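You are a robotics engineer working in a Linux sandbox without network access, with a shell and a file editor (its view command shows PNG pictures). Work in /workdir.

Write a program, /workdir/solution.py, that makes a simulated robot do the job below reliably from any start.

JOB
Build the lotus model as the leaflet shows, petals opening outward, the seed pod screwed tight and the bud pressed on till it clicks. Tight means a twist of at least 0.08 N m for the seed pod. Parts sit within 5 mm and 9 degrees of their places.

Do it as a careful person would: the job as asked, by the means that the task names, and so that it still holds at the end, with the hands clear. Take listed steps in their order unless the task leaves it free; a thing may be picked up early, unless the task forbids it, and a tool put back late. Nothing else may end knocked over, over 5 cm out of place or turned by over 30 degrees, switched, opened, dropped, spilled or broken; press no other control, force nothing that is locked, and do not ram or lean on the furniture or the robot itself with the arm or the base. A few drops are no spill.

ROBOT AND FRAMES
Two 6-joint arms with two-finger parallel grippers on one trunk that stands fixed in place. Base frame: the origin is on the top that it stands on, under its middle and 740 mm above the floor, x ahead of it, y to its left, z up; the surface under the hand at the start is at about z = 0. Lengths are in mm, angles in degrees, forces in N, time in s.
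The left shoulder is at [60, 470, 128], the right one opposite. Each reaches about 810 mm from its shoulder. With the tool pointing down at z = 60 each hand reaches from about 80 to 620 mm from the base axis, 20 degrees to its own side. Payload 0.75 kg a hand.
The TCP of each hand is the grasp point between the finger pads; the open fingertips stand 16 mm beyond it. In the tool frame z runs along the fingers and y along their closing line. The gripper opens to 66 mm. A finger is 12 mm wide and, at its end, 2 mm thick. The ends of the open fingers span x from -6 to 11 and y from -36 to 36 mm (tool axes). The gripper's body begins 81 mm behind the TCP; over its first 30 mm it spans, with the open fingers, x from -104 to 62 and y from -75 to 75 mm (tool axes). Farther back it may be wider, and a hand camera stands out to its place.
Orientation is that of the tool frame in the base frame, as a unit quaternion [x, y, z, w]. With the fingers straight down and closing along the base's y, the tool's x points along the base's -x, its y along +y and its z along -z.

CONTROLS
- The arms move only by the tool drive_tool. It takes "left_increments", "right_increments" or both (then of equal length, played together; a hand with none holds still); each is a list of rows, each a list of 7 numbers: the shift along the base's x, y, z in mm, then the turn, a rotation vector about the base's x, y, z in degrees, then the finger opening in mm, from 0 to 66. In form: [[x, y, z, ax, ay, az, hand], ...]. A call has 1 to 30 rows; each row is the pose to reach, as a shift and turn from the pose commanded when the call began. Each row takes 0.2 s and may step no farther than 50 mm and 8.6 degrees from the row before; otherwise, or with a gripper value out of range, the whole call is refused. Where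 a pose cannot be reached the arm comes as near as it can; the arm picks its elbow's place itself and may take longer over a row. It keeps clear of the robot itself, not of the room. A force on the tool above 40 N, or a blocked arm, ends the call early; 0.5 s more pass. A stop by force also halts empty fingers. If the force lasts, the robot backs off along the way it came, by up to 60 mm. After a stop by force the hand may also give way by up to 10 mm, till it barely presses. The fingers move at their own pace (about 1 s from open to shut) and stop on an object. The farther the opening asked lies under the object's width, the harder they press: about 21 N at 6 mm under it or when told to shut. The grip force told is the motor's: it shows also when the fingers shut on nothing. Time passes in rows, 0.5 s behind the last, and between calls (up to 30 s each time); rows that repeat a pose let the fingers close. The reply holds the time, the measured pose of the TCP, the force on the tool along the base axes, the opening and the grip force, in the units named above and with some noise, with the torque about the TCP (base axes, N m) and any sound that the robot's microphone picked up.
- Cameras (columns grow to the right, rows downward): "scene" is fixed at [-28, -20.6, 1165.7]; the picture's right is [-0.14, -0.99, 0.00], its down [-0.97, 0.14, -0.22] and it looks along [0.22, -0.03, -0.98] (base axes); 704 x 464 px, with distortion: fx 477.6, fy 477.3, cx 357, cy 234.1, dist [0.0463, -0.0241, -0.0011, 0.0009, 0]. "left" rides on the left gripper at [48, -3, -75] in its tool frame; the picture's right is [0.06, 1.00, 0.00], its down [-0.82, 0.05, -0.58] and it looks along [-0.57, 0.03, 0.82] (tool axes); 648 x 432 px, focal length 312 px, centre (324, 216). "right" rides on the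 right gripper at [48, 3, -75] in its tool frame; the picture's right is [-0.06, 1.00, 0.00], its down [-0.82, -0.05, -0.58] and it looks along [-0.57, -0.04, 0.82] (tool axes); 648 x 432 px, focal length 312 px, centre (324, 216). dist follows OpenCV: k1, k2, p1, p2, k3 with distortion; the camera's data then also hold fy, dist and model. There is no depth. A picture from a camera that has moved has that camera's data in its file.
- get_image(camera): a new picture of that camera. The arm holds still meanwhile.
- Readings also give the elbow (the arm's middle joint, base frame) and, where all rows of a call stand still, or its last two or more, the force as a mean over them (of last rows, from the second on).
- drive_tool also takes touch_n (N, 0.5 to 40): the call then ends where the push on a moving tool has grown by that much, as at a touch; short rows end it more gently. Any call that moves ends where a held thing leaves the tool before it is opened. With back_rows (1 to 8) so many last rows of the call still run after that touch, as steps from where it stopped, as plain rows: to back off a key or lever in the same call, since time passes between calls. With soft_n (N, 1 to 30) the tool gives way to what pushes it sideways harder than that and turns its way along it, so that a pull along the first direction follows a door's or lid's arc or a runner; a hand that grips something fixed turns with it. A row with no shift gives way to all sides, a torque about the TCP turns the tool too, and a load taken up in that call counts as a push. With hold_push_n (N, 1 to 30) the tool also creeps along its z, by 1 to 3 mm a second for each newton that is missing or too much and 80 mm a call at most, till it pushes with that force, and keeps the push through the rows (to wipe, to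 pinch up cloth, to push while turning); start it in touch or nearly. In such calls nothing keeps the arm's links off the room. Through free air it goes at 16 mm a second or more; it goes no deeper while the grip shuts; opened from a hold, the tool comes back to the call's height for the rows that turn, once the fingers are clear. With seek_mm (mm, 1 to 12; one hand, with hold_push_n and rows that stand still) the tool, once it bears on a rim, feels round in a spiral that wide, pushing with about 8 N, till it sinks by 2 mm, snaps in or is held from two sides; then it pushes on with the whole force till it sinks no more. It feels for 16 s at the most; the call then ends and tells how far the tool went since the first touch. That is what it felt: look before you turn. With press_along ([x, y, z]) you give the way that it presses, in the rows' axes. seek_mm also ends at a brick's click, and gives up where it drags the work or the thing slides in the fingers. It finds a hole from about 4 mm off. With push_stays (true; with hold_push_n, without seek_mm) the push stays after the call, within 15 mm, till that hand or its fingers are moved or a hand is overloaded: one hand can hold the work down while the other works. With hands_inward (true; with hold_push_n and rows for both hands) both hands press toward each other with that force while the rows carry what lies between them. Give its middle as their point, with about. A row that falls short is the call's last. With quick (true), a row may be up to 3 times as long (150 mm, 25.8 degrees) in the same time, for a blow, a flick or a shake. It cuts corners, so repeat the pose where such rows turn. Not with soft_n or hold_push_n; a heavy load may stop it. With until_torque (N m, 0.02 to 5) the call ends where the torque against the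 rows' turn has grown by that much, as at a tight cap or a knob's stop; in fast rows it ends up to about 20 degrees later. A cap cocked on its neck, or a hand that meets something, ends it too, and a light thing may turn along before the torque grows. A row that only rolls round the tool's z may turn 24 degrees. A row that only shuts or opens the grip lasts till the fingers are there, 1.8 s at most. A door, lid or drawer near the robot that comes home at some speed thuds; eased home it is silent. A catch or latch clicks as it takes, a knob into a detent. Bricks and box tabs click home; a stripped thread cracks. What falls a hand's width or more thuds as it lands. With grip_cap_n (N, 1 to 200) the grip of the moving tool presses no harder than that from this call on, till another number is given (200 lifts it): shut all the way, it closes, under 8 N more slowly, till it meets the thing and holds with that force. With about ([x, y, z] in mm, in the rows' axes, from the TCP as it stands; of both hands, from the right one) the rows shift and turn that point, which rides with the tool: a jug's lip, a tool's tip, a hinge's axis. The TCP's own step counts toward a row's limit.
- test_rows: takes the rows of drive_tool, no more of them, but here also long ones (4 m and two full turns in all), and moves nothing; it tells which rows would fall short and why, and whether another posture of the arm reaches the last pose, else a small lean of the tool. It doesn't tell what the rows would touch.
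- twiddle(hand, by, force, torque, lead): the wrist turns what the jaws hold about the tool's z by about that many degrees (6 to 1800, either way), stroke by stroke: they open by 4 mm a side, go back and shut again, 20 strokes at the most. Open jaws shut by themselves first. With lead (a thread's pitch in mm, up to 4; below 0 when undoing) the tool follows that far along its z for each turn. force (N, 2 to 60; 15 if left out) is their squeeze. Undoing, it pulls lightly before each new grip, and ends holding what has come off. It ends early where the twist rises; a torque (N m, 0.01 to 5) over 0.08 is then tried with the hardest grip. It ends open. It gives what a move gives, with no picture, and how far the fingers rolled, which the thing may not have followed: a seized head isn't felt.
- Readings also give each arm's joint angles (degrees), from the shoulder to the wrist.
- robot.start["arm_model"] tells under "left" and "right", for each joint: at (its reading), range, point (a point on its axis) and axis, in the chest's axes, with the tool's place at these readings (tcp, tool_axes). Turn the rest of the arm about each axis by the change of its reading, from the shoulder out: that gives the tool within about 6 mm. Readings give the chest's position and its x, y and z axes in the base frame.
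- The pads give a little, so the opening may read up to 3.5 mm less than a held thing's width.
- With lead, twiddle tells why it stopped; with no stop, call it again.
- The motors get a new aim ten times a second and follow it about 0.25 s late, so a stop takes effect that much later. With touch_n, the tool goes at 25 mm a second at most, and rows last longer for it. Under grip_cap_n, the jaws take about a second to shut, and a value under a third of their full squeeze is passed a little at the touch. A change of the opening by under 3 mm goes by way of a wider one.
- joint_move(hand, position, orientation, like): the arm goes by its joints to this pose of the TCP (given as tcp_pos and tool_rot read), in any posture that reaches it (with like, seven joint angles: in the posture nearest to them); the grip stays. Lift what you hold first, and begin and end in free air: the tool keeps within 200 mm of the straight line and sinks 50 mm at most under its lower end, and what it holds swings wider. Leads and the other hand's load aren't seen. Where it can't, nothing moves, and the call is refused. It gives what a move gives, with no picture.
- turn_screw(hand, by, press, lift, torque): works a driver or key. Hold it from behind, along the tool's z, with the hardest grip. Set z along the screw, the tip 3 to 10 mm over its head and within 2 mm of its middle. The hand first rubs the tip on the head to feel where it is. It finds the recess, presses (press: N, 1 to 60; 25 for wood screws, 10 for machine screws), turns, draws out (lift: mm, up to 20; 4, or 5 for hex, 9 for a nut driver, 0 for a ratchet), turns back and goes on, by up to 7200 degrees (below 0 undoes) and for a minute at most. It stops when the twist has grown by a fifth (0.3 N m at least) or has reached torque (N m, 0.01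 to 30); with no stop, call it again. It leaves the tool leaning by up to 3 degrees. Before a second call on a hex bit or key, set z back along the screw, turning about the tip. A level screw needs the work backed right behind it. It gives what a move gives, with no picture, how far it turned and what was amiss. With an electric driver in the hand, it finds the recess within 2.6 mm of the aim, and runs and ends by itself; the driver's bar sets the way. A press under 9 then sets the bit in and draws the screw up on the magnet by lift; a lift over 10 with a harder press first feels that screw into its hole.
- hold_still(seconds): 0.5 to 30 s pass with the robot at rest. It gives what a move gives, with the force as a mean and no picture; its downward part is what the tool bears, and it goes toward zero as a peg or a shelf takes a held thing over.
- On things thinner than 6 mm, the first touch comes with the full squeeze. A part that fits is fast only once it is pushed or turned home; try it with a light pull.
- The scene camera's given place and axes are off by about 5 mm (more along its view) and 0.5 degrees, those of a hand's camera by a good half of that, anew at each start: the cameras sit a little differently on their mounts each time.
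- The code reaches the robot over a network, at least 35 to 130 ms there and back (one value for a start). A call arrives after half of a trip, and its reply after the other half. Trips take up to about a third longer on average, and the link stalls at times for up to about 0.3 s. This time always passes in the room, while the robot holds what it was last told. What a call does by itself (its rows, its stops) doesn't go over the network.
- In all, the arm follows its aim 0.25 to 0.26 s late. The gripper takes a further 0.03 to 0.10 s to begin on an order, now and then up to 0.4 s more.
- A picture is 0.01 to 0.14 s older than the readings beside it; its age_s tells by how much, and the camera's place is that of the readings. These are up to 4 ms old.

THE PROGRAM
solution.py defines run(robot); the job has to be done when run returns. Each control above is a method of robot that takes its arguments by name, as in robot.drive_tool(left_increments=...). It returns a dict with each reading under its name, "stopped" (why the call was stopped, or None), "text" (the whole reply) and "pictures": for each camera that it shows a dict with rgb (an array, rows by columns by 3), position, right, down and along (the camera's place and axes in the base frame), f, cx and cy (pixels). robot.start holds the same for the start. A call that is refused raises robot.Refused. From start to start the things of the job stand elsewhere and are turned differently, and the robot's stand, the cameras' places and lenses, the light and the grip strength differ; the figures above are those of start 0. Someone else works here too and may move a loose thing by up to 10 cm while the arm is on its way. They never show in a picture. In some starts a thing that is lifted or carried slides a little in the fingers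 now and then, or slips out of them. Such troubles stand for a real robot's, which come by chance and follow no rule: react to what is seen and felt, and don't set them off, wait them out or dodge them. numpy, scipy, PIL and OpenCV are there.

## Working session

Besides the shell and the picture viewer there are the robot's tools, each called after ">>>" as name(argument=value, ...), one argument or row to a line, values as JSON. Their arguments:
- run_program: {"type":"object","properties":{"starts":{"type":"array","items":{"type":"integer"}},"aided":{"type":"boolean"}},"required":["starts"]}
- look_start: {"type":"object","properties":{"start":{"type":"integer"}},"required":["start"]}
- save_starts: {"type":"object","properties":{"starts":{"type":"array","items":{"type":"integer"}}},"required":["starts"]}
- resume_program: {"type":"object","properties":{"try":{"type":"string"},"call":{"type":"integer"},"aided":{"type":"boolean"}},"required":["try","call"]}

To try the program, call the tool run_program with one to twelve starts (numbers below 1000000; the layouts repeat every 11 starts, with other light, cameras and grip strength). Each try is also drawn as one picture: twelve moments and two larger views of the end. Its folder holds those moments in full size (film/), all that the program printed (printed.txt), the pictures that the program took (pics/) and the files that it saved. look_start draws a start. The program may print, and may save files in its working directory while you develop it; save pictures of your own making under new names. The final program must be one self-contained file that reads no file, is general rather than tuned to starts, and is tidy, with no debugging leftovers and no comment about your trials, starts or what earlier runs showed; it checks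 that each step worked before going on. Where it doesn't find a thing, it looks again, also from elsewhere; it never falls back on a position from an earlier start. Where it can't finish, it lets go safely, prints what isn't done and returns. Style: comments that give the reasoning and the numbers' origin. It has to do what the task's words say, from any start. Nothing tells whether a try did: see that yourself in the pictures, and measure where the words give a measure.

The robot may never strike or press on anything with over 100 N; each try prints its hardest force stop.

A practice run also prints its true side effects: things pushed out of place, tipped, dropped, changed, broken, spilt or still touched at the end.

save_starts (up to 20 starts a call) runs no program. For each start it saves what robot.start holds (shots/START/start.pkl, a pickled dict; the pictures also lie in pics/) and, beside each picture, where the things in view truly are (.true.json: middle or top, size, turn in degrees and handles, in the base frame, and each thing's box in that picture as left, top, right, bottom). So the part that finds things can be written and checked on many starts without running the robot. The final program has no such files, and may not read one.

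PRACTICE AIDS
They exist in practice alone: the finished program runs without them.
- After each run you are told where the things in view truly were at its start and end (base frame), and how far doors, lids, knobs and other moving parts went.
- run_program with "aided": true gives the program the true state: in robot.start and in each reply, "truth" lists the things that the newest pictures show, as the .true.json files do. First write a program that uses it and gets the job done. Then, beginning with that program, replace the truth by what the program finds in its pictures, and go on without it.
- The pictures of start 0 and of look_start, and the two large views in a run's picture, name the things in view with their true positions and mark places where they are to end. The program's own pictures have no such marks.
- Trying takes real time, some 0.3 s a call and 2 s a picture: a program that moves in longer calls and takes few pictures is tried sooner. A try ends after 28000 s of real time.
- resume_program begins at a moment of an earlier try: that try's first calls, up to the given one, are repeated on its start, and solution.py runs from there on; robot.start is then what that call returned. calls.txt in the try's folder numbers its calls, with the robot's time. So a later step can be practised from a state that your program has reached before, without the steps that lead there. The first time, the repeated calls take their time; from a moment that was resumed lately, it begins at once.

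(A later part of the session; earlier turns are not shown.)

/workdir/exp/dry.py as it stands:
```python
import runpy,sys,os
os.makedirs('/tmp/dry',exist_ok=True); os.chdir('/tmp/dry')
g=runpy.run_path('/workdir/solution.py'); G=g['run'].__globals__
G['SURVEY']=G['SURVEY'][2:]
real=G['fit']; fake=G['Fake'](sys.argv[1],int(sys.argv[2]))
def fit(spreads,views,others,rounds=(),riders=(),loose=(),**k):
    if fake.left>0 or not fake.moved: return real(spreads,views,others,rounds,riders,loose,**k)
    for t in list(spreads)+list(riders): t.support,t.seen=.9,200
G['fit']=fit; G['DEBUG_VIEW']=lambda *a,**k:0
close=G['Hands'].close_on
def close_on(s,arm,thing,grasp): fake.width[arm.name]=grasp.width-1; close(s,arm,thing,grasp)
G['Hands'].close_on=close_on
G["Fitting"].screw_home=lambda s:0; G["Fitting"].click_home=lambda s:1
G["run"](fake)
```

```bash
cd /workdir; cat dev.py
```

```text
# ======================= development only
import pickle as _pk, time as _time, os as _os, traceback as _tb
np.set_printoptions(precision=2, suppress=True, linewidth=170)
_REC = None; _LOG = None
def DEBUG(tag, *a, trace=False, **k):
    if trace: k['where'] = ' < '.join('%s:%d' % (f.name, f.lineno) for f in _tb.extract_tb(_sys.exc_info()[2])[::-1][:5])
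    t = '%4d %5.0f' % (_REC.n, _REC.t) if _REC else ''
    print(t, tag, *[np.round(x, 2) if isinstance(x, (float, np.floating)) else x for x in a], *['%s=%s' % (n, np.round(v, 2) if isinstance(v, (float, np.floating)) else v) for n, v in k.items()], flush=True, file=_LOG)
class Recorder:
    def __init__(s, robot):
        global _REC, _LOG
        _LOG = open('log.txt', 'w')
        s._r = robot; s.start = robot.start; s.Refused = robot.Refused; s.n = 0; s.t = robot.start.get('time', 0); _REC = s
        s._f = open('rec.pkl', 'wb'); _pk.dump(robot.start, s._f); s.truth = robot.start.get('truth'); s.seen = set(robot.start)
    def __getattr__(s, name):
        def f(**kw):
            r = getattr(s._r, name)(**kw); s.n += 1; s.t = r.get('time', s.t); s.truth = r.get('truth', s.truth)
            o = {k: v for k, v in r.items() if k != 'text'}
            if 'pictures' in o: o['pictures'] = {c: dict(p, rgb=cv2.imencode('.png', p['rgb'], [cv2.IMWRITE_PNG_COMPRESSION, 1])[1]) for c, p in o['pictures'].items()}
            _pk.dump((name, kw, o), s._f); s._f.flush()
            extra = {k: v for k, v in r.items() if k not in s.seen and k not in ('taken', 'truth', 'pictures') and 'allow a turn' not in k and 'mean force' not in k and 'so far' not in k}
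            if extra or r['stopped']: DEBUG('   reply', name, r['stopped'], extra)
            return r
        return f
def checkpoint(name, obj):
    _publish()
    link = obj.link if hasattr(obj, 'link') else obj; r = link.robot; link.robot = None
    _os.makedirs('ck', exist_ok=True); _pk.dump((_REC.n, obj), open(name + '.ck', 'wb')); link.robot = r
class _U(_pk.Unpickler):
    def find_class(s, m, n): return globals()[n] if n in globals() and isinstance(globals()[n], type) else super().find_class(m, n)
def restore(path, robot=None):
    n, obj = _U(open(path, 'rb')).load(); link = obj.link if hasattr(obj, 'link') else obj; link.robot = robot
    if robot is not None: robot.n = n
    return obj
import sys as _sys, types as _types
def _publish():
    m = _sys.modules.setdefault('S', _types.ModuleType('S'))
    for k, v in list(globals().items()):
        if isinstance(v, type) and v.__module__ in (__name__, 'S'): v.__module__ = 'S'; setattr(m, k, v)

def records(run):
    f = open('/workdir/runs/%s/rec.pkl' % run, 'rb'); start = _pk.load(f)
    def gen():
        while True:
            try: name, kw, r = _pk.load(f)
            except EOFError: return
            yield name, kw, r
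    return start, gen()
def unpack(r):
    if 'pictures' in r: r = dict(r, pictures={c: dict(p, rgb=cv2.imdecode(p['rgb'], 1)) for c, p in r['pictures'].items()})
    return r
class Replay:
    class Refused(Exception): pass
    def __init__(s, run): s.start, s.g = records(run); s.n = 0
    def __getattr__(s, name):
        def f(**kw):
            n, k, r = next(s.g); s.n += 1
            assert n == name, (s.n, n, name)
            return unpack(r)
        return f
def all_views(run, link, first=0, skip=0):
    """views of a recorded run with the calibration of link; dict call number -> View"""
    start, g = records(run); out = {}
    for a in link.arms: a.read(start)
    for n, (name, kw, r) in enumerate(g, first + 1):
        if 'left_tcp_pos' in r:
            for a in link.arms: a.read(r)
        if name == 'get_image' and kw['camera'] != 'scene' and n > skip:
            a = link.arms[HANDS.index(kw['camera'])]; out[n] = View(a, unpack(r)['pictures'][a.name]); out[n].truth = r.get('truth')
    return out

class Fake:
    """replays the first n calls of a run, then moves ideally and repeats the last picture"""
    class Refused(Exception): pass
    def __init__(s, run, n): s.rp = Replay(run); s.start = s.rp.start; s.left = n; s.last = s.start; s.pic = dict(s.start['pictures']); s.moved = False; s.aim = {}; s.width = {h: 0 for h in HANDS}
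    def __getattr__(s, name):
        def f(**kw):
            if s.left > 0:
                s.left -= 1; r = getattr(s.rp, name)(**kw)
                if 'left_tcp_pos' in r: s.last = r
                return r
            if name == 'get_image': return dict(stopped=None, pictures=s.pic)
            r = dict(s.last); r['stopped'] = None; r['text'] = ''; s.moved = True
            for h in HANDS:
                rows = kw.get(h + '_increments')
                if rows:
                    sh = np.array([60, 470 if h == 'left' else -470, 128.]); j = np.array(r[h + '_joint angles'])[READ_SLOTS] * READ_SIGNS[h]; A = Arm.__new__(Arm); A.shoulder = sh; A.extra_friction = 0; T0 = chain(sh, s.aim.get(h, j - A.sag(j)))[0]; prev = T0
                    for row in rows:
                        T = nudged(T0, np.array(row[:6])); d = twist_between(prev, T); prev = T
                        assert norm(d[:3]) <= 50 and norm(d[3:]) <= 8.6, d
                        s.aim[h] = unchain(sh, T); to = s.aim[h] + A.sag(j); j = np.clip(j, to - A.friction(j), to + A.friction(j)); T = chain(sh, j)[0]
                    q = np.zeros(7); q[READ_SLOTS] = j * READ_SIGNS[h]
                    r.update({h + '_joint angles': list(q), h + '_tcp_pos': list(T[:3, 3]), h + '_tool_rot': list(Rotation.from_matrix(T[:3, :3]).as_quat()), h + '_opening': rows[-1][6] or s.width[h]})
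                    r['time'] += 0.2 * len(rows) + 0.5
            s.last = r; return r
        return f

_LAST = {}; NOVIEW = False
def DEBUG_FIT(things, views, normal, shifts):
    _LAST['shifts'] = shifts
    c = np.linalg.inv(normal)
    for i, t in enumerate(things): t.doubt = np.sqrt(np.diag(c))[6 * i:6 * i + 6]
def DEBUG_FIRSTS(spreads): _LAST['firsts'] = [t.pose for t in spreads]
def moved(thing, first):
    at = FINGERTIPS if isinstance(thing.holder, Arm) else apply(first, thing.shape.centre)
    return np.r_[apply(thing.pose @ inverse(first), at) - at, twist_between(first, thing.pose)[3:]].round(1)
def DEBUG_VIEW(tag, view, things, others=()):
    if _REC is None: return
    if isinstance(view, list): return [DEBUG_VIEW(tag + ' ' + v.arm.name[0], v, things, others) for v in view]
    if NOVIEW: return
    im = cv2.resize(view.rgb, None, fx=2, fy=2, interpolation=cv2.INTER_CUBIC)
    for th in things:
        T = shifted(th.place(view), view.shift * (view.arm not in th.carriers())); p, a, k = th.shape.outline(apply(inverse(T), view.eye), 1.5); P = apply(T, p)
        ok = view.frames(P); ok[ok] = unhidden(view.eye, (P + 2 * unit(view.eye - P))[ok], blockers(view, [o for o in others if o is not th]))
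        for q, kk in zip(view.project(P[ok]) * 2 + .5, k[ok]): im[int(q[1] + .5):int(q[1] + 2.5), int(q[0] + .5):int(q[0] + 2.5)] = [(255, 0, 0), (0, 0, 255), (0, 255, 255)][kk]
    _os.makedirs('dv', exist_ok=True); cv2.imwrite('dv/%04d_%s.jpg' % (_REC.n, tag.replace(' ', '_')), im[..., ::-1], [cv2.IMWRITE_JPEG_QUALITY, 88])
def CHECKPOINT(name, obj):
    if _REC: checkpoint('ck/%04d_%s' % (_REC.n, name), obj)

_run = run
def dev_run(robot):
    import resource
    robot = Recorder(robot)
    try: _run(robot)
    except Exception: _tb.print_exc(file=_LOG); print(_tb.format_exc()[-300:])
    DEBUG('END', cpu=_time.process_time(), mb=resource.getrusage(0).ru_maxrss // 1024)
run = dev_run
_recover = Builder.recover
def _logged(s, *a):
    try: _recover(s, *a)
    except Failed as e: DEBUG('TROUBLE in recover', e, trace=True); raise
Builder.recover = _logged

VERBOSE = False
def DEBUG_FIND(*a, **k):
    if VERBOSE: DEBUG(*a, **k)
```

```bash
cd /workdir; python3 build.py exp/full.py; cp solution.py exp/sol023.py; (cd exp; OMP_NUM_THREADS=1 OPENBLAS_NUM_THREADS=1 python3 dry.py 009_start11 63 > /tmp/dry_out.txt 2>&1 &) ; cat src/00_head.py src/10_geometry.py src/20_arm.py
```

```text
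"""Builds the lotus model with two soft arms.

Lengths are in mm and angles in degrees.  A pose is a 4x4 matrix in the base frame.
"""
import collections
import contextlib
import functools
import itertools
import math

import cv2
import numpy as np
from scipy import ndimage, sparse
from scipy.sparse.csgraph import dijkstra
from scipy.spatial import cKDTree
from scipy.spatial.distance import cdist
from scipy.spatial.transform import Rotation

cv2.setNumThreads(1)
RAD = math.pi / 180
HANDS = ("left", "right")
X, Y, Z = np.eye(3)


class Failed(Exception):
    """A step did not work; the caller looks again or gives the step up."""


# ---------------------------------------------------------------- geometry

def pose(at=(0, 0, 0), rot=None):
    out = np.eye(4)
    out[:3, 3] = at
    if rot is not None:
        out[:3, :3] = rot
    return out


def spin(vector):
    """Rotation matrix of a rotation vector in degrees."""
    return cv2.Rodrigues(np.asarray(vector, float) * RAD)[0]


def turn_of(rot):
    """Rotation vector, in degrees, of a rotation matrix."""
    return Rotation.from_matrix(rot).as_rotvec(degrees=True)


def turned(axis, angle):
    return pose(rot=spin(np.asarray(axis) * angle))


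def inverse(frame):
    return pose(-frame[:3, :3].T @ frame[:3, 3], frame[:3, :3].T)


def apply(frame, points):
    return np.asarray(points) @ frame[:3, :3].T + frame[:3, 3]


def shifted(frame, by):
    return pose(frame[:3, 3] + by, frame[:3, :3])


def nudged(frame, twist):
    """The frame shifted by twist[:3] and turned about its own origin by twist[3:] (base axes)."""
    return pose(frame[:3, 3] + twist[:3], spin(twist[3:]) @ frame[:3, :3])


def turned_about(frame, point, twist):
    """The frame shifted by twist[:3] and turned about the point by twist[3:]."""
    return nudged(pose(point), twist) @ shifted(frame, -np.asarray(point))


def twist_between(start, end):
    return np.r_[end[:3, 3] - start[:3, 3], turn_of(end[:3, :3] @ start[:3, :3].T)]


def norm(vector):
    return float(np.linalg.norm(vector))


def unit(vector):
    return vector / np.maximum(np.linalg.norm(vector, axis=-1, keepdims=True), 1e-9)


def wrap(angle, period=360.0):
    return (angle + period / 2) % period - period / 2


def ramp(value, start, end):
    return np.clip((value - start) / (end - start), 0, 1)


def heading(vector):
    return math.degrees(math.atan2(vector[1], vector[0]))


def angle_between(a, b):
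    return math.degrees(math.acos(np.clip(unit(a) @ unit(b), -1, 1)))


def flat(angle):
    """Level unit vector with this heading."""
    return np.array([math.cos(angle * RAD), math.sin(angle * RAD), 0.0])


def hand_pose(at, yaw, pitch=0.0, roll=0.0):
    """Tool pose whose camera looks along the heading yaw; pitch 0 has the fingers straight down."""
    return pose(at, spin(Z * yaw) @ spin(Y * (180 - pitch)) @ spin(Z * roll))


# ---------------------------------------------------------------- the arms

# Link sizes, as robot.start["arm_model"] gives them: the upper arm is cranked forward.
CRANK, UPPER, FOREARM, HAND = 59.55, 300.0, 300.0, 199.75
# Joints are counted right-handed here; the left arm reads three of them mirrored.
READ_SIGNS = {"left": np.array([-1, 1, 1, -1, 1, -1]), "right": np.ones(6)}
READ_SLOTS = [0, 1, 3, 4, 5, 6]
# The arm model's ranges less a margin for sag and offsets.  The elbow is kept from full stretch, where
# the arm sways for long, and the wrist from straight, where its two rolls spin round.
LOWEST = np.array([-170, -98, 24, -165, 15, -165])
HIGHEST = np.array([170, 66, 172, 165, 120, 165])
# Fitted to the readings of some thousand moves, in degrees: each joint's sag per N m of the arm's weight, half the
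# width of its friction band (bare, and per N m), and the scatter of a small move.
SAG = np.array([0, 0.135, 0.07, 0.3, 0.27, 0])
FRICTION, LOADED_FRICTION = np.array([0.15, 0.52, 0.38, 0.09, 0.2, 0.19]), np.array([0, 0.066, 0, 0.15, 0, 0])
SCATTER = np.array([0.09, 0.16, 0.12, 0.09, 0.11, 0.11])
ROW_MM, ROW_DEG = 42.0, 7.6       # a row may step 50 mm and 8.6 degrees; friction adds to it


def about_axis(index, angles):
    c, s = np.cos(angles * RAD), np.sin(angles * RAD)
    i, j = (index + 1) % 3, (index + 2) % 3
    out = np.zeros(np.shape(angles) + (3, 3))
    out[..., index, index] = 1
    out[..., i, i] = out[..., j, j] = c
    out[..., j, i], out[..., i, j] = s, -s
    return out


def chain(shoulder, joints):
    """Tool poses, joint axes and points on those axes, for joint angles of shape (..., 6)."""
    joints = np.asarray(joints, float)
    rot = np.eye(3)
    at = np.broadcast_to(shoulder, joints.shape[:-1] + (3,))
    links = ((2, (0, 0, 0)), (1, (CRANK, 0, UPPER)), (1, (0, 0, FOREARM)),
             (2, (0, 0, 0)), (1, (0, 0, 0)), (2, (0, 0, HAND)))
    axes, points = [], []
    for k, (axis, link) in enumerate(links):
        rot = rot @ about_axis(axis, joints[..., k])
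        axes.append(rot[..., axis])
        points.append(at)
        at = at + rot @ np.array(link, float)
    tool = np.zeros(joints.shape[:-1] + (4, 4))
    tool[..., :3, :3], tool[..., :3, 3], tool[..., 3, 3] = rot, at, 1
    return tool, np.stack(axes, -2), np.stack(points, -2)


def unchain(shoulder, tools):
    """Joint angles for tool poses of shape (..., 4, 4), elbow up and wrist bent forward; NaN out of reach."""
    x, y, z = np.moveaxis(tools[..., :3, 3] - HAND * tools[..., :3, 2] - shoulder, -1, 0)
    upper, crank = math.hypot(CRANK, UPPER), math.atan2(CRANK, UPPER)
    bend = (x * x + y * y + z * z - upper ** 2 - FOREARM ** 2) / (2 * upper * FOREARM)
    bend = np.arccos(np.where(abs(bend) < 1, bend, np.nan))
    lean = np.arctan2(np.hypot(x, y), z) - np.arctan2(FOREARM * np.sin(bend), upper + FOREARM * np.cos(bend))
    swing = np.arctan2(y, x)
    rest = np.swapaxes(about_axis(2, swing / RAD) @ about_axis(1, (lean + bend) / RAD), -1, -2) @ tools[..., :3, :3]
    return np.stack([swing, lean - crank, bend + crank, np.arctan2(rest[..., 1, 2], rest[..., 0, 2]),
                     np.arccos(np.clip(rest[..., 2, 2], -1, 1)), np.arctan2(rest[..., 2, 1], -rest[..., 2, 0])], -1) / RAD


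def within_range(joints, give=0.0):
    return np.all((joints > LOWEST - give) & (joints < HIGHEST + give), axis=-1)


def strain(joints):
    """A cost for postures near a joint's limit, infinite beyond it."""
    near = ramp(np.minimum(joints - LOWEST, HIGHEST - joints), np.array([20, 20, 26, 25, 21, 25]), 0)
    return np.where(within_range(joints), (near ** 2) @ [2, 2, 3, 2, 3, 2] + ramp(abs(joints[..., 3]), 80, 170), np.inf)


class Arm:
    """One arm: where it truly is, and how to get it to a place in spite of friction.

    The readings are off by a fixed angle in each joint and a slight tilt of the arm's foot.
    Calibration fills in `offsets`, `foot` and `mount`; all poses in and out are then true ones.
    """

    def __init__(self, link, name):
        self.link, self.name = link, name
        self.side = 1 if name == "left" else -1
        start = link.robot.start
        self.shoulder = np.add(start["arm_model"][name]["point"][1], start["chest position"]).round()
        self.offsets = np.zeros(6)
        self.foot = np.eye(4)
        self.mount = np.eye(4)             # correction to the camera's given place, in the tool frame
        self.white = None                  # the table's colour to its camera
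        self.gap = min(66.0, start[name + "_opening"])
        self.extra_friction = np.zeros(6)  # learnt on the way
        self.read(start)
        self.forget_aim()

    def read(self, reply):
        """The TCP's place is read finer than the joint angles, so the joints are fitted to it."""
        coarse = np.array(reply[self.name + "_joint angles"])[READ_SLOTS] * READ_SIGNS[self.name]
        tool, axes, points = chain(self.shoulder, coarse)
        told = pose(reply[self.name + "_tcp_pos"], Rotation.from_quat(reply[self.name + "_tool_rot"]).as_matrix())
        weight = np.r_[[1 / 0.12] * 3, [1 / 0.06] * 3]
        jacobian = np.c_[np.cross(axes, tool[:3, 3] - points) * RAD, axes].T * weight[:, None]
        self.joints = coarse + np.linalg.solve(jacobian.T @ jacobian + np.eye(6) / 0.04 ** 2,
                                               jacobian.T @ (weight * twist_between(tool, told)))
        self.opening = reply[self.name + "_opening"]

    @property
    def tool(self):
        return self.tool_at(self.joints)

    def place(self, view=None):
        """The tool's pose, now or when the picture was taken."""
        return view.tools[self] if view else self.tool

    def tool_at(self, joints):
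        return self.foot @ chain(self.shoulder, joints + self.offsets)[0]

    def joints_for(self, tools):
        return unchain(self.shoulder, inverse(self.foot) @ tools) - self.offsets

    def weight(self, joints):
        """The torque, in N m, that the weights of upper arm, forearm and hand (13, 12 and 10 N) put on each joint."""
        tool, axes, points = chain(self.shoulder, joints)
        middles = np.array([points[1:3].mean(0), points[[2, 4]].mean(0), apply(tool, (-15, 0, -115))])
        borne = np.array([13, 12, 10]) * (np.arange(6)[:, None] <= [1, 2, 5])
        return np.einsum("jm,jmi,ji->j", borne, np.cross(middles - points[:, None], -Z), axes) / 1000

    def sag(self, joints):
        return SAG * self.weight(joints)

    def friction(self, joints):
        return FRICTION + LOADED_FRICTION * abs(self.weight(joints)) + self.extra_friction

    def pull(self):
        """How far each motor's aim lies beyond its joint."""
        return self.aim + self.sag(self.joints) - self.joints

    def forget_aim(self):
        """After a stop or a call that moves by itself, the aim is about where the arm is."""
        self.aim, self.doubt = self.joints - self.sag(self.joints), 1.0

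    def learn(self, start, aims):
        """Corrects the reckoned aim and the friction by a share of what a free move missed; most of a miss is chance."""
        expected = start
        for aim in aims:
            middle, band = aim + self.sag(aim), self.friction(aim)
            expected = np.clip(expected, middle - band, middle + band)
        miss, pull = self.joints - expected, (middle - expected) / band
        self.aim, self.doubt = self.aim + max(0.22, self.doubt) * miss, 0.6 * self.doubt
        change = np.sign(pull) * (abs(pull) > 0.85) * np.clip(miss, -0.3, 0.3)
        self.extra_friction = np.clip(self.extra_friction - 0.05 * change, -FRICTION / 2, FRICTION)

    def aims_along(self, path, gain=6.0):
        """Aims that lead each joint by its friction band in the direction in which it has to move."""
        band = self.friction(self.joints)
        pull, before, aims = np.clip(self.pull(), -band, band), self.joints, []
        for joints in path:
            band = self.friction(joints)
            pull = np.clip(pull + gain * (joints - before), -band, band)
            aims.append(joints + pull - self.sag(joints))
            before = joints
        return aims

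    def rows(self, aims):
        """drive_tool rows for these aims, with more rows put in where a step is too long."""
        fine, before = [], self.aim
        for aim in aims:
            step = twist_between(*chain(self.shoulder, [before, aim])[0])
            count = max(1, math.ceil(max(norm(step[:3]) / 48, norm(step[3:]) / 8.3)))
            fine += [before + (aim - before) * k / count for k in range(1, count + 1)]
            before = aim
        return fine

    def paced(self, path, speed=1.0, start=None):
        """Resamples a path of joint angles into rows that speed up and slow down gently."""
        path = np.vstack([self.joints if start is None else start, *path])
        dense = np.vstack([np.linspace(a, b, 2 + int(np.abs(b - a).max() / 2))[1:] for a, b in zip(path, path[1:])])
        dense = np.vstack([path[:1], dense])
        tools = chain(self.shoulder, dense)[0]
        turns = Rotation.from_matrix(tools[1:, :3, :3] @ tools[:-1, :3, :3].transpose(0, 2, 1)).magnitude() / RAD
        steps = np.max([np.linalg.norm(np.diff(tools[:, :3, 3], axis=0), axis=1) / ROW_MM, turns / ROW_DEG,
                        np.abs(np.diff(dense, axis=0)).max(1) / 10], axis=0) / speed
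        along = np.r_[0, np.cumsum(steps + 1e-9)]
        count = math.ceil(along[-1] + 1.5)
        pace = np.minimum(np.minimum(np.arange(count) + 1, count - np.arange(count)) * 0.45 - 0.2, 1)
        while pace.sum() < along[-1]:
            pace = np.insert(pace, len(pace) // 2, 1)
        stops = np.cumsum(pace) / pace.sum() * along[-1]
        return list(np.stack([np.interp(stops, along, dense[:, k]) for k in range(6)], 1))

    def line(self, start, end):
        """Joint angles along a straight move of the TCP from the joints `start`; None if out of range."""
        first = self.tool_at(start)
        twist = twist_between(first, end)
        count = 1 + int(max(norm(twist[:3]) / 7, norm(twist[3:]) / 6))
        path = self.joints_for(np.array([nudged(first, twist * k / count) for k in range(1, count + 1)]))
        smooth = abs(np.diff(np.vstack([start, path]), axis=0)).max() < 35
        return list(path) if smooth and within_range(path, give=4).all() else None

    def follow(self, path, speed=1.0, rest=0, **options):
        aims = self.aims_along(self.paced(path, speed))
        return self.link.drive({self: aims + aims[-1:] * rest}, **options)

    def slide(self, *tools, speed=0.3, **options):
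        """Moves the TCP straight from pose to pose."""
        path = [self.joints]
        for tool in tools:
            leg = self.line(path[-1], tool)
            if leg is None:
                raise Failed("the %s arm can't reach that far" % self.name)
            path += leg
        return self.follow(path[1:], speed, **options)

    def lean_on(self, tool):
        """Adds to the aim what is missing to a pose.  Repeated, it presses ever harder on what blocks the way,
        by some 1.4 N for each mm added, and straight on it: whatever drifts aside is brought back."""
        missing = self.joints_for(tool) - self.joints
        if not abs(missing).max() < 8:
            raise Failed("the %s arm is at the end of its range" % self.name)
        return self.link.drive({self: [self.aim + missing * k / 3 for k in (1, 2, 3)]}, free=False)

    def miss(self, goal, point, slack):
        """How far `point` (tool frame) is from its goal, in units of the slack: sideways, up (mm) and turn."""
        weight = 1 / np.repeat(slack, (2, 1, 3))
        return weight * twist_between(self.tool @ pose(point), goal @ pose(point)), weight

    def trim(self, goal, point, slack, **options):
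        """One small move toward a pose.

        Every joint that moves lands a little off, so only the set of joints that promises the
        smallest error is moved, which mostly leaves the stiff-running shoulder alone.
        """
        error, weight = self.miss(goal, point, slack)
        _, axes, points = chain(self.shoulder, self.joints + self.offsets)
        jacobian = np.c_[np.cross(axes, apply(self.tool, point) - points) * RAD, axes].T * weight[:, None]
        noise = ((jacobian * SCATTER) ** 2).sum(0)
        best, least = None, np.inf
        for chosen in np.array(list(itertools.product((False, True), repeat=6)))[1:]:
            part = jacobian[:, chosen]
            step = np.linalg.solve(part.T @ part + 0.05 * np.eye(chosen.sum()), part.T @ error)
            cost = norm(error - part @ step) ** 2 + 0.7 * noise[chosen].sum()
            if cost < least:
                best, least = np.zeros(6), cost
                best[chosen] = step
        if not within_range(self.joints + best, give=5):
            raise Failed("the %s arm is at the end of its range" % self.name)
        aim = self.aims_along([self.joints + best], gain=12.0)[0]
        return self.link.drive({self: [(self.aim + aim) / 2, aim]}, **options)

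    def settle(self, goal, point, slack, tries):
        """Trims the pose till `point` is within the slack; tells how many slacks are left."""
        for attempt in range(tries + 1):
            error = self.miss(goal, point, slack)[0]
            left = max(norm(error[:2]), abs(error[2]), norm(error[3:]))
            if left < 1 or attempt == tries:
                return left
            self.trim(goal, point, slack)

    def relax(self, gap=None, **options):
        """Takes the aim back to where the arm is, so that it neither presses nor creeps on; then moves the fingers."""
        self.link.drive({self: [self.joints - self.sag(self.joints)]}, free=False)
        if gap is not None:
            self.grip(gap, **options)

    def grip(self, gap, **options):
        """Moves only the fingers; such a row lasts till they are there."""
        self.gap = float(np.clip(gap, 0, 66))
        return self.link.drive({self: [self.aim] * 2}, free=False, **options)


class Link:
    """The calls to the robot; keeps both arms' readings and aims up to date."""

    def __init__(self, robot):
        self.robot, self.heard = robot, ""
        self.arms = [Arm(self, name) for name in HANDS]

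    def call(self, control, **arguments):
        try:
            reply = getattr(self.robot, control)(**arguments)
        except self.robot.Refused as refusal:
            raise Failed("a call was refused (%s)" % refusal) from refusal
        self.heard += str(reply.get("heard", ""))
        for arm in self.arms:
            if arm.name + "_tcp_pos" in reply:
                arm.read(reply)
        return reply

    def drive(self, moves, free=True, may_stop=False, **options):
        """Plays aims, given per arm.  `free`: nothing is touched, so the move tells about aim and friction."""
        while any(len(aims) for aims in moves.values()):
            moves = {arm: arm.rows(aims) for arm, aims in moves.items()}
            count = max(len(aims) for aims in moves.values())
            count = math.ceil(count / math.ceil(count / 21))        # 21 rows turn less than half a turn
            played = {arm: (aims + (aims[-1:] or [arm.aim]) * count)[:count] for arm, aims in moves.items()}
            moves = {arm: aims[count:] for arm, aims in moves.items()}
            starts, arguments = {arm: arm.joints for arm in moves}, {}
            for arm, aims in played.items():
                first, *tools = chain(arm.shoulder, [arm.aim] + aims)[0]
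                arguments[arm.name + "_increments"] = [[*twist_between(first, tool).tolist(), arm.gap] for tool in tools]
            reply = self.call("drive_tool", **arguments, **options)
            cut = reply["stopped"] or any("out of reach" in key for key in reply)
            for arm, aims in played.items():
                arm.aim = aims[-1]
                if cut:
                    arm.forget_aim()
                elif free:
                    arm.learn(starts[arm], aims)
            if cut and not may_stop:
                raise Failed("a move was cut short (%s)" % (reply["stopped"] or "out of reach"))
            if cut:
                break
        return reply

    def look(self, arm):
        return View(arm, self.call("get_image", camera=arm.name)["pictures"][arm.name])
```

```bash
cd /workdir; cat src/30_calib.py src/40_shape.py
```

```text
# ---------------------------------------------------------------- pictures and calibration

class View:
    """A hand camera's picture.  Its true pose follows the arm's calibration."""

    def __init__(self, arm, picture):
        self.arm, self.joints = arm, arm.joints.copy()
        self.hands = {each: (each.joints.copy(), each.opening) for each in arm.link.arms}
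        self.white = None
        self.shift = np.zeros(3)           # how far things seem displaced in it, against the other arm's pictures
        self.rgb = np.ascontiguousarray(picture["rgb"], np.uint8)
        axes = np.array([picture["right"], picture["down"], picture["along"]], float).T
        self.told = pose(picture["position"], Rotation.from_matrix(axes).as_matrix())
        self.f = picture["f"]
        self.centre = np.array([picture["cx"], picture["cy"]]) - 0.5      # pixel centres lie on whole numbers
        self.locate()

    def locate(self):
        self.tools = {arm: arm.tool_at(joints) for arm, (joints, _) in self.hands.items()}
        self.tool = self.tools[self.arm]
        in_tool = inverse(chain(self.arm.shoulder, self.joints)[0]) @ self.told
        mount = self.arm.mount
        self.camera = self.tool @ pose(in_tool[:3, 3] + mount[:3, 3], mount[:3, :3] @ in_tool[:3, :3])
        self.eye = self.camera[:3, 3]

    def project(self, points):
        local = (np.asarray(points) - self.camera[:3, 3]) @ self.camera[:3, :3]
        depth = np.maximum(local[..., 2:], 1e-3)
        return self.f * local[..., :2] / depth + self.centre

    def rays(self, pixels):
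        pixels = np.asarray(pixels, float)
        local = np.concatenate([(pixels - self.centre) / self.f, np.ones(pixels.shape[:-1] + (1,))], -1)
        return unit(local @ self.camera[:3, :3].T)

    def frames(self, points, border=3):
        """Which of the points fall inside the picture."""
        pixels = self.project(points)
        return np.all((pixels > border) & (pixels < np.array(self.rgb.shape[1::-1]) - 1 - border), axis=-1)

    def sample(self, pixels):
        pixels = np.asarray(pixels, np.float32)
        return cv2.remap(self.rgb, pixels[..., 0], pixels[..., 1], cv2.INTER_LINEAR, borderMode=cv2.BORDER_REPLICATE)


def feature_tracks(views):
    """SIFT features followed through the views, as (view index, track index, pixel) arrays."""
    sift = cv2.SIFT_create(800, contrastThreshold=0.025, enable_precise_upscale=True)
    found = []
    for view in views:
        same = np.array([other.rgb.max(2) for other in views if other.arm is view.arm])
        fingers = cv2.dilate((np.percentile(same, 75, axis=0) < 85).astype(np.uint8), np.ones((11, 11), np.uint8))
        keys, codes = sift.detectAndCompute(cv2.cvtColor(view.rgb, cv2.COLOR_RGB2GRAY), 1 - fingers)
        codes = np.zeros((0, 128), np.float32) if codes is None else np.sqrt(codes / codes.sum(1, keepdims=True))
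        found.append((np.array([key.pt for key in keys]).reshape(-1, 2), codes))
    parent = {}

    def root(node):
        while parent.setdefault(node, node) != node:
            parent[node] = parent[parent[node]]
            node = parent[node]
        return node

    for i, j in itertools.combinations(range(len(views)), 2):
        (pixels_i, codes_i), (pixels_j, codes_j) = found[i], found[j]
        if min(len(codes_i), len(codes_j)) < 20:
            continue
        distance = 2 - 2 * codes_i @ codes_j.T
        rows, nearest = np.arange(len(codes_i)), distance.argmin(1)
        best = distance[rows, nearest]
        mutual = distance.argmin(0)[nearest] == rows
        distance[rows, nearest] = 9
        a = rows[mutual & (best < 0.55 * distance.min(1))]
        b = nearest[a]
        # The readings are good to some degrees, which rules out gross mismatches.
        ray_a, ray_b = views[i].rays(pixels_i[a]), views[j].rays(pixels_j[b])
        line = views[j].camera[:3, 3] - views[i].camera[:3, 3]
        plausible = np.abs(unit(np.cross(ray_a, ray_b)) @ line) < 55
        a, b = a[plausible], b[plausible]
        if len(a) < 16:
            continue
        _, inliers = cv2.findFundamentalMat(pixels_i[a], pixels_j[b], cv2.FM_RANSAC, 1.0, 0.99, 300)
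        if inliers is not None and inliers.sum() >= 12:
            for m, n in zip(a[inliers.ravel() > 0], b[inliers.ravel() > 0]):
                parent[root((i, m))] = root((j, n))
    groups = {}
    for node in list(parent):
        groups.setdefault(root(node), []).append(node)
    tracks = []
    for nodes in groups.values():
        seen = [i for i, _ in nodes]
        nodes = [(i, m) for i, m in nodes if seen.count(i) == 1]
        if len(nodes) >= 3:
            tracks.append(nodes)
    if len(tracks) < 80:
        raise Failed("too few features to calibrate on")
    return (np.array([i for nodes in tracks for i, _ in nodes]),
            np.array([k for k, nodes in enumerate(tracks) for _ in nodes]),
            np.array([found[i][0][m] for nodes in tracks for i, m in nodes]))


def crossing(eyes, rays, track, weight):
    """The point nearest to each track's rays, and how well they fix it."""
    across = (np.eye(3) - rays[:, :, None] * rays[:, None, :]) * weight[:, None, None]
    normal, target = np.zeros((track.max() + 1, 3, 3)), np.zeros((track.max() + 1, 3))
    np.add.at(normal, track, across)
    np.add.at(target, track, np.einsum("nij,nj->ni", across, eyes))
    return np.linalg.solve(normal + 1e-9 * np.eye(3), target[..., None])[..., 0], np.linalg.eigvalsh(normal)[:, 0]


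# Expected size of an arm's errors: six joint offsets, the foot's shift and tilt, the camera's shift and turn.
ARM_SPREAD = np.r_[0.8, 0.8, 0.8, 2, 2, 3, [0.5] * 3, 0.4, 0.4, [2.5] * 3, [0.3] * 3]
VIEW_SPREAD = np.r_[[0.18] * 3, [0.03] * 3]      # what is left over in a single view


def arm_effects(view):
    """How the camera's pose (shift, turn) changes with each of the arm's errors."""
    arm, eye = view.arm, view.camera[:3, 3]
    _, axes, points = chain(arm.shoulder, view.joints + arm.offsets)
    tool_axes, none = view.tool[:3, :3].T, np.zeros((3, 3))
    tilt = np.eye(3)[:2]
    return np.vstack([np.c_[np.cross(axes, eye - points) * RAD, axes], np.c_[np.eye(3), none],
                      np.c_[np.cross(tilt, eye - arm.shoulder) * RAD, tilt],
                      np.c_[tool_axes, none], np.c_[none, tool_axes]]).T


def adopt(errors, arms, views):
    for arm, own in zip(arms, errors.reshape(2, -1)):
        arm.offsets = own[:6].copy()
        arm.foot = pose(arm.shoulder + own[6:9], spin([*own[9:11], 0])) @ pose(-arm.shoulder)
        arm.mount = pose(own[11:14], spin(own[14:]))
    for view in views:
        view.locate()


def calibrate(arms, views):
    """Bundle adjustment in which the cameras' poses hang on the arms' errors.  Returns the 3D features."""
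    count, size = len(views), len(ARM_SPREAD)
    errors, leftover = np.zeros(2 * size), np.zeros((count, 6))
    f, centre = views[0].f, views[0].centre
    adopt(errors, arms, views)
    which, track, pixels = feature_tracks(views)
    for tolerance in (25, 12, 6, 3, 2, 1.2, 0.8, 0.6, 0.5, 0.5):
        cameras = np.array([nudged(view.camera, rest) for view, rest in zip(views, leftover)])
        eyes, axes = cameras[which, :3, 3], cameras[which, :3, :3]
        rays = unit(np.einsum("nij,nj->ni", axes, np.c_[(pixels - centre) / f, np.ones(len(pixels))]))
        good = np.ones(len(track), bool)
        for _ in range(2):
            points, firmness = crossing(eyes, rays, track, good + 1e-3)
            offset = points[track] - eyes
            local = np.einsum("nij,ni->nj", axes, offset)
            depth = np.maximum(local[:, 2:], 1)
            miss = f * local[:, :2] / depth + centre - pixels
            good = (firmness[track] > 0.03) & (depth[:, 0] > 60) & (np.linalg.norm(miss, axis=1) < 5 * tolerance)
        good &= np.bincount(track, good)[track] >= 3
        weight = good / 0.35 / np.sqrt(1 + (miss ** 2).sum(1) / tolerance ** 2) / max(1, tolerance / 2)
        lens = np.zeros((len(miss), 2, 3))
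        lens[:, 0, 0] = lens[:, 1, 1] = f / depth[:, 0]
        lens[:, :, 2] = -f * local[:, :2] / depth ** 2
        by_point = np.einsum("nab,ncb->nac", lens, axes) * weight[:, None, None]
        by_camera = np.concatenate([-by_point, np.cross(by_point, offset[:, None]) * RAD], 2)
        rows, shape = np.arange(len(miss) + 1), 2 * len(miss)
        cam = sparse.bsr_matrix((by_camera, which, rows), shape=(shape, 6 * count)).tocsr()
        pnt = sparse.bsr_matrix((by_point, track, rows), shape=(shape, 3 * len(points))).tocsr()
        blocks = np.tile(1e-6 * np.eye(3), (len(points), 1, 1))
        np.add.at(blocks, track, by_point.transpose(0, 2, 1) @ by_point)
        loose = sparse.bsr_matrix((np.linalg.inv(blocks), np.arange(len(points)), np.arange(len(points) + 1)))
        residual, mixed = (miss * weight[:, None]).ravel(), cam.T @ pnt
        normal = (cam.T @ cam - mixed @ loose @ mixed.T).toarray()          # the features are solved out
        slope = cam.T @ residual - mixed @ (loose @ (pnt.T @ residual))
        effects = np.zeros((count, 6, 2 * size))
        for k, view in enumerate(views):
            first = arms.index(view.arm) * size
            effects[k, :, first:first + size] = arm_effects(view)
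        effects = np.c_[effects.reshape(6 * count, -1), np.eye(6 * count)]
        prior = 1 / np.r_[ARM_SPREAD, ARM_SPREAD, np.tile(VIEW_SPREAD, count)] ** 2
        step = -np.linalg.solve(effects.T @ normal @ effects + np.diag(prior),
                                effects.T @ slope + prior * np.r_[errors, leftover.ravel()])
        errors += step[:2 * size]
        leftover += step[2 * size:].reshape(-1, 6)
        adopt(errors, arms, views)
    if good.sum() < 300 or np.median(np.linalg.norm(miss[good], axis=1)) > 0.6:
        adopt(0 * errors, arms, views)
        raise Failed("the calibration does not fit the pictures")
    DEBUG('calib', errors=errors.reshape(2, -1), leftover=leftover.std(0), n=int(good.sum()), px=float(np.median(np.linalg.norm(miss[good], axis=1))), per=np.bincount(which, good).astype(int))
    return points[(np.bincount(track, good) >= 3) & (firmness > 0.1)]


# The survey, for the left arm and mirrored for the right: TCP, yaw, pitch, roll.  The views cover the
# table twice over and turn every wrist joint well, with the leaflet's print in most of them.
SURVEY = [((280, 450, 260), 105, 0, 0), ((390, 430, 280), 125, 0, 0),
          ((340, 470, 290), 0, -16, 0), ((430, 450, 270), 40, 12, 0), ((410, 420, 300), -30, 15, 15),
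          ((470, 340, 270), -115, 5, 0), ((300, 330, 250), -55, 22, -20), ((270, 230, 250), 65, -5, 0),
          ((140, 230, 290), -5, -12, 0), ((260, 250, 300), -12, -4, 0), ((380, 200, 290), -12, 8, 0),
          ((360, 130, 240), -80, -3, 0), ((300, 60, 240), 30, 10, 0), ((240, 20, 240), 0, -3, 0),
          ((210, 150, 250), -90, 0, 0), ((250, 130, 230), -15, 40, 25), ((340, 130, 230), -30, 25, -25)]
HOME = ((300, 460, 300), 0, 0, 0)


def mirrored(arm, at, yaw, pitch, roll):
    return hand_pose(np.multiply(at, [1, arm.side, 1]), yaw * arm.side, pitch, roll * arm.side)


def survey(link, aside):
    """Each arm in turn photographs its half of the table, from its places shifted `aside`; the other one waits."""
    moves = {}
    for arm in link.arms:
        home = arm.joints_for(mirrored(arm, *HOME))
        drawn_in = np.r_[arm.joints[0], home[1:5], arm.joints[5]]       # up and back before it swings
        moves[arm] = arm.aims_along(arm.paced([drawn_in, home]))
    link.drive(moves)
    views = []
    for arm in link.arms:
        for place in SURVEY:
            arm.follow([arm.joints_for(shifted(mirrored(arm, *place), aside))], rest=2)
            views.append(link.look(arm))
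        arm.follow([arm.joints_for(mirrored(arm, *HOME))])
    return views


# ---------------------------------------------------------------- shapes and their outlines

def lathe(profile, sides=32, at=(0, 0), squash=1.0):
    """Rings of a turned piece, from its (radius, height) profile, bottom first."""
    radius, height = np.array(profile, float).T
    around = np.arange(sides) * 2 * math.pi / sides
    return np.stack([at[0] + np.outer(radius, np.cos(around)), at[1] + squash * np.outer(radius, np.sin(around)),
                     np.outer(height, np.ones(sides))], -1)


def prism(levels):
    """Rings of a piece whose cuts are rectangles, given as (z, x from, x to, y from, y to), bottom first."""
    rings = np.array([[(x1, y0, z), (x1, y1, z), (x0, y1, z), (x0, y0, z)] for z, x0, x1, y0, y1 in levels], float)
    return capped(rings)


def capped(rings):
    return np.concatenate([rings[:1] * 0 + rings[0].mean(0), rings, rings[-1:] * 0 + rings[-1].mean(0)])


class Shape:
    """A part's surface as stacks of rings, with the outlines of its holes as marks."""

    def __init__(self, pieces, marks=(), back=None, blocky=False):
        self.marks = [np.asarray(mark, float) for mark in marks]
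        self.blocks = (np.min(pieces, (1, 2)), np.max(pieces, (1, 2))) if blocky else None      # each piece's corners
        corners, ends, sides, first = [], [], [], 0
        for rings in pieces:
            after = np.roll(rings, -1, 1)
            corners.append(np.stack([rings[:-1], after[:-1], after[1:], rings[1:]], 2).reshape(-1, 4, 3))
            face = first + np.arange(len(corners[-1])).reshape(len(rings) - 1, -1)
            first += face.size
            ends += [np.stack([rings[1:-1], after[1:-1]], 2), np.stack([rings[:-1], rings[1:]], 2)]
            sides += [np.stack([face[:-1], face[1:]], 2), np.stack([np.roll(face, 1, 1), face], 2)]
        self.corners = np.concatenate(corners)
        self.middles = self.corners.mean(1)
        self.normals = unit(np.cross(self.corners[:, 2] - self.corners[:, 0], self.corners[:, 3] - self.corners[:, 1]))
        self.ends = np.concatenate([part.reshape(-1, 2, 3) for part in ends])
        self.sides = np.concatenate([part.reshape(-1, 2) for part in sides])
        self.bisectors = unit(self.normals[self.sides].sum(1))
        self.sharp = np.einsum("ni,ni->n", *self.normals[self.sides.T]) < 0.5
        # On a thin part the edges of the back face hardly show beside the rim, so they are left out.
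        area = np.linalg.norm(np.cross(*(self.corners[:, 2:] - self.corners[:, :2]).transpose(1, 0, 2)), axis=1)
        self.sides = np.take_along_axis(self.sides, np.argsort(area[self.sides], 1), 1)
        self.faint = self.sharp & (self.normals[self.sides[:, 1]] @ (np.zeros(3) if back is None else back) > 0.3)
        self.centre = (self.corners.min((0, 1)) + self.corners.max((0, 1))) / 2
        self.half = self.corners.max((0, 1)) - self.centre
        self.radius = np.linalg.norm(self.corners - self.centre, axis=2).max()

    def facing(self, eye):
        return np.einsum("ni,ni->n", self.normals, eye - self.middles) > 0

    def hides(self, eye, points):
        """Which of the points lie behind this shape, seen from the eye (all in the shape's frame)."""
        quads = self.corners[self.facing(eye)] - eye
        rays, hidden = (points - eye).astype(np.float32), np.zeros(len(points), bool)
        for a, b, c in ((quads[:, 0], quads[:, 1], quads[:, 2]), (quads[:, 0], quads[:, 2], quads[:, 3])):
            walls = np.stack([np.cross(b, a), np.cross(c, b), np.cross(a, c)]).astype(np.float32)
            volume = np.einsum("ni,ni->n", walls[0], c)
            share = rays @ walls.transpose(0, 2, 1)
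            hidden |= ((share.min(0) >= 0) & (share.sum(0) > volume) & (volume > 1e-3)).any(1)
        return hidden

    def outline(self, eye, spacing):
        """Points on the lines that show from the eye, each with the direction that leads off the part.

        Their kind is 0 for the contour, 1 for a sharp edge within it and 2 for the rim of a hole.
        """
        front = self.facing(eye)[self.sides]
        chosen = ((front[:, 0] != front[:, 1]) | (self.sharp & front[:, 0])) & ~(self.faint & front[:, 0])
        ends, outward, kind = [self.ends[chosen]], [self.bisectors[chosen]], [front[chosen].all(1).astype(int)]
        for mark in self.marks:
            if unit(eye - mark[0])[2] > 0.25:
                ends.append(np.stack([mark, np.roll(mark, -1, 0)], 1))
                outward.append(mark.mean(0) - ends[-1].mean(1))
                kind.append(np.full(len(mark), 2))
        ends, outward, kind = np.concatenate(ends), np.concatenate(outward), np.concatenate(kind)
        across = np.cross(ends[:, 1] - ends[:, 0], unit(ends.mean(1) - eye))
        length = np.linalg.norm(across, axis=1)
        along = np.cumsum(length)
        stops = np.arange(spacing / 2, along[-1], spacing)
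        edge = np.searchsorted(along, stops)
        share = ((along[edge] - stops) / length[edge])[:, None]
        points = ends[edge, 0] * share + ends[edge, 1] * (1 - share)
        across = unit(across[edge])
        across *= np.sign(np.einsum("ni,ni->n", across, outward[edge]))[:, None]
        shown = ~self.hides(eye, points + 0.35 * across + 1.5 * unit(eye - points))
        return points[shown], across[shown], kind[edge][shown]

    def probes(self):
        """Some thirty points spread over the surface."""
        points = self.skin(self.radius / 6)[0]
        return points[::max(1, len(points) // 30)]

    def tree(self):
        return cKDTree(self.skin(max(2.0, self.radius / 45))[0])

    @functools.lru_cache(None)
    def skin(self, spacing):
        """Points all over the surface, about that far apart, and their normals."""
        points, normals = [], []
        for quad, normal in zip(self.corners, self.normals):
            a, b = (np.linspace(0, 1, 2 + int(max(norm(quad[i] - quad[j]), norm(quad[k] - quad[m])) * 2 / spacing))
                    for i, j, k, m in ((0, 1, 2, 3), (0, 3, 1, 2)))
            a, b = a[:, None, None], b[None, :, None]
            points.append(((quad[0] * (1 - a) + quad[1] * a) * (1 - b) + (quad[3] * (1 - a) + quad[2] * a) * b).reshape(-1, 3))
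            normals.append(np.tile(normal, (len(points[-1]), 1)))
        points, normals = np.concatenate(points), np.concatenate(normals)
        kept = np.unique(np.round(points / spacing), axis=0, return_index=True)[1]
        return points[kept], normals[kept]
```

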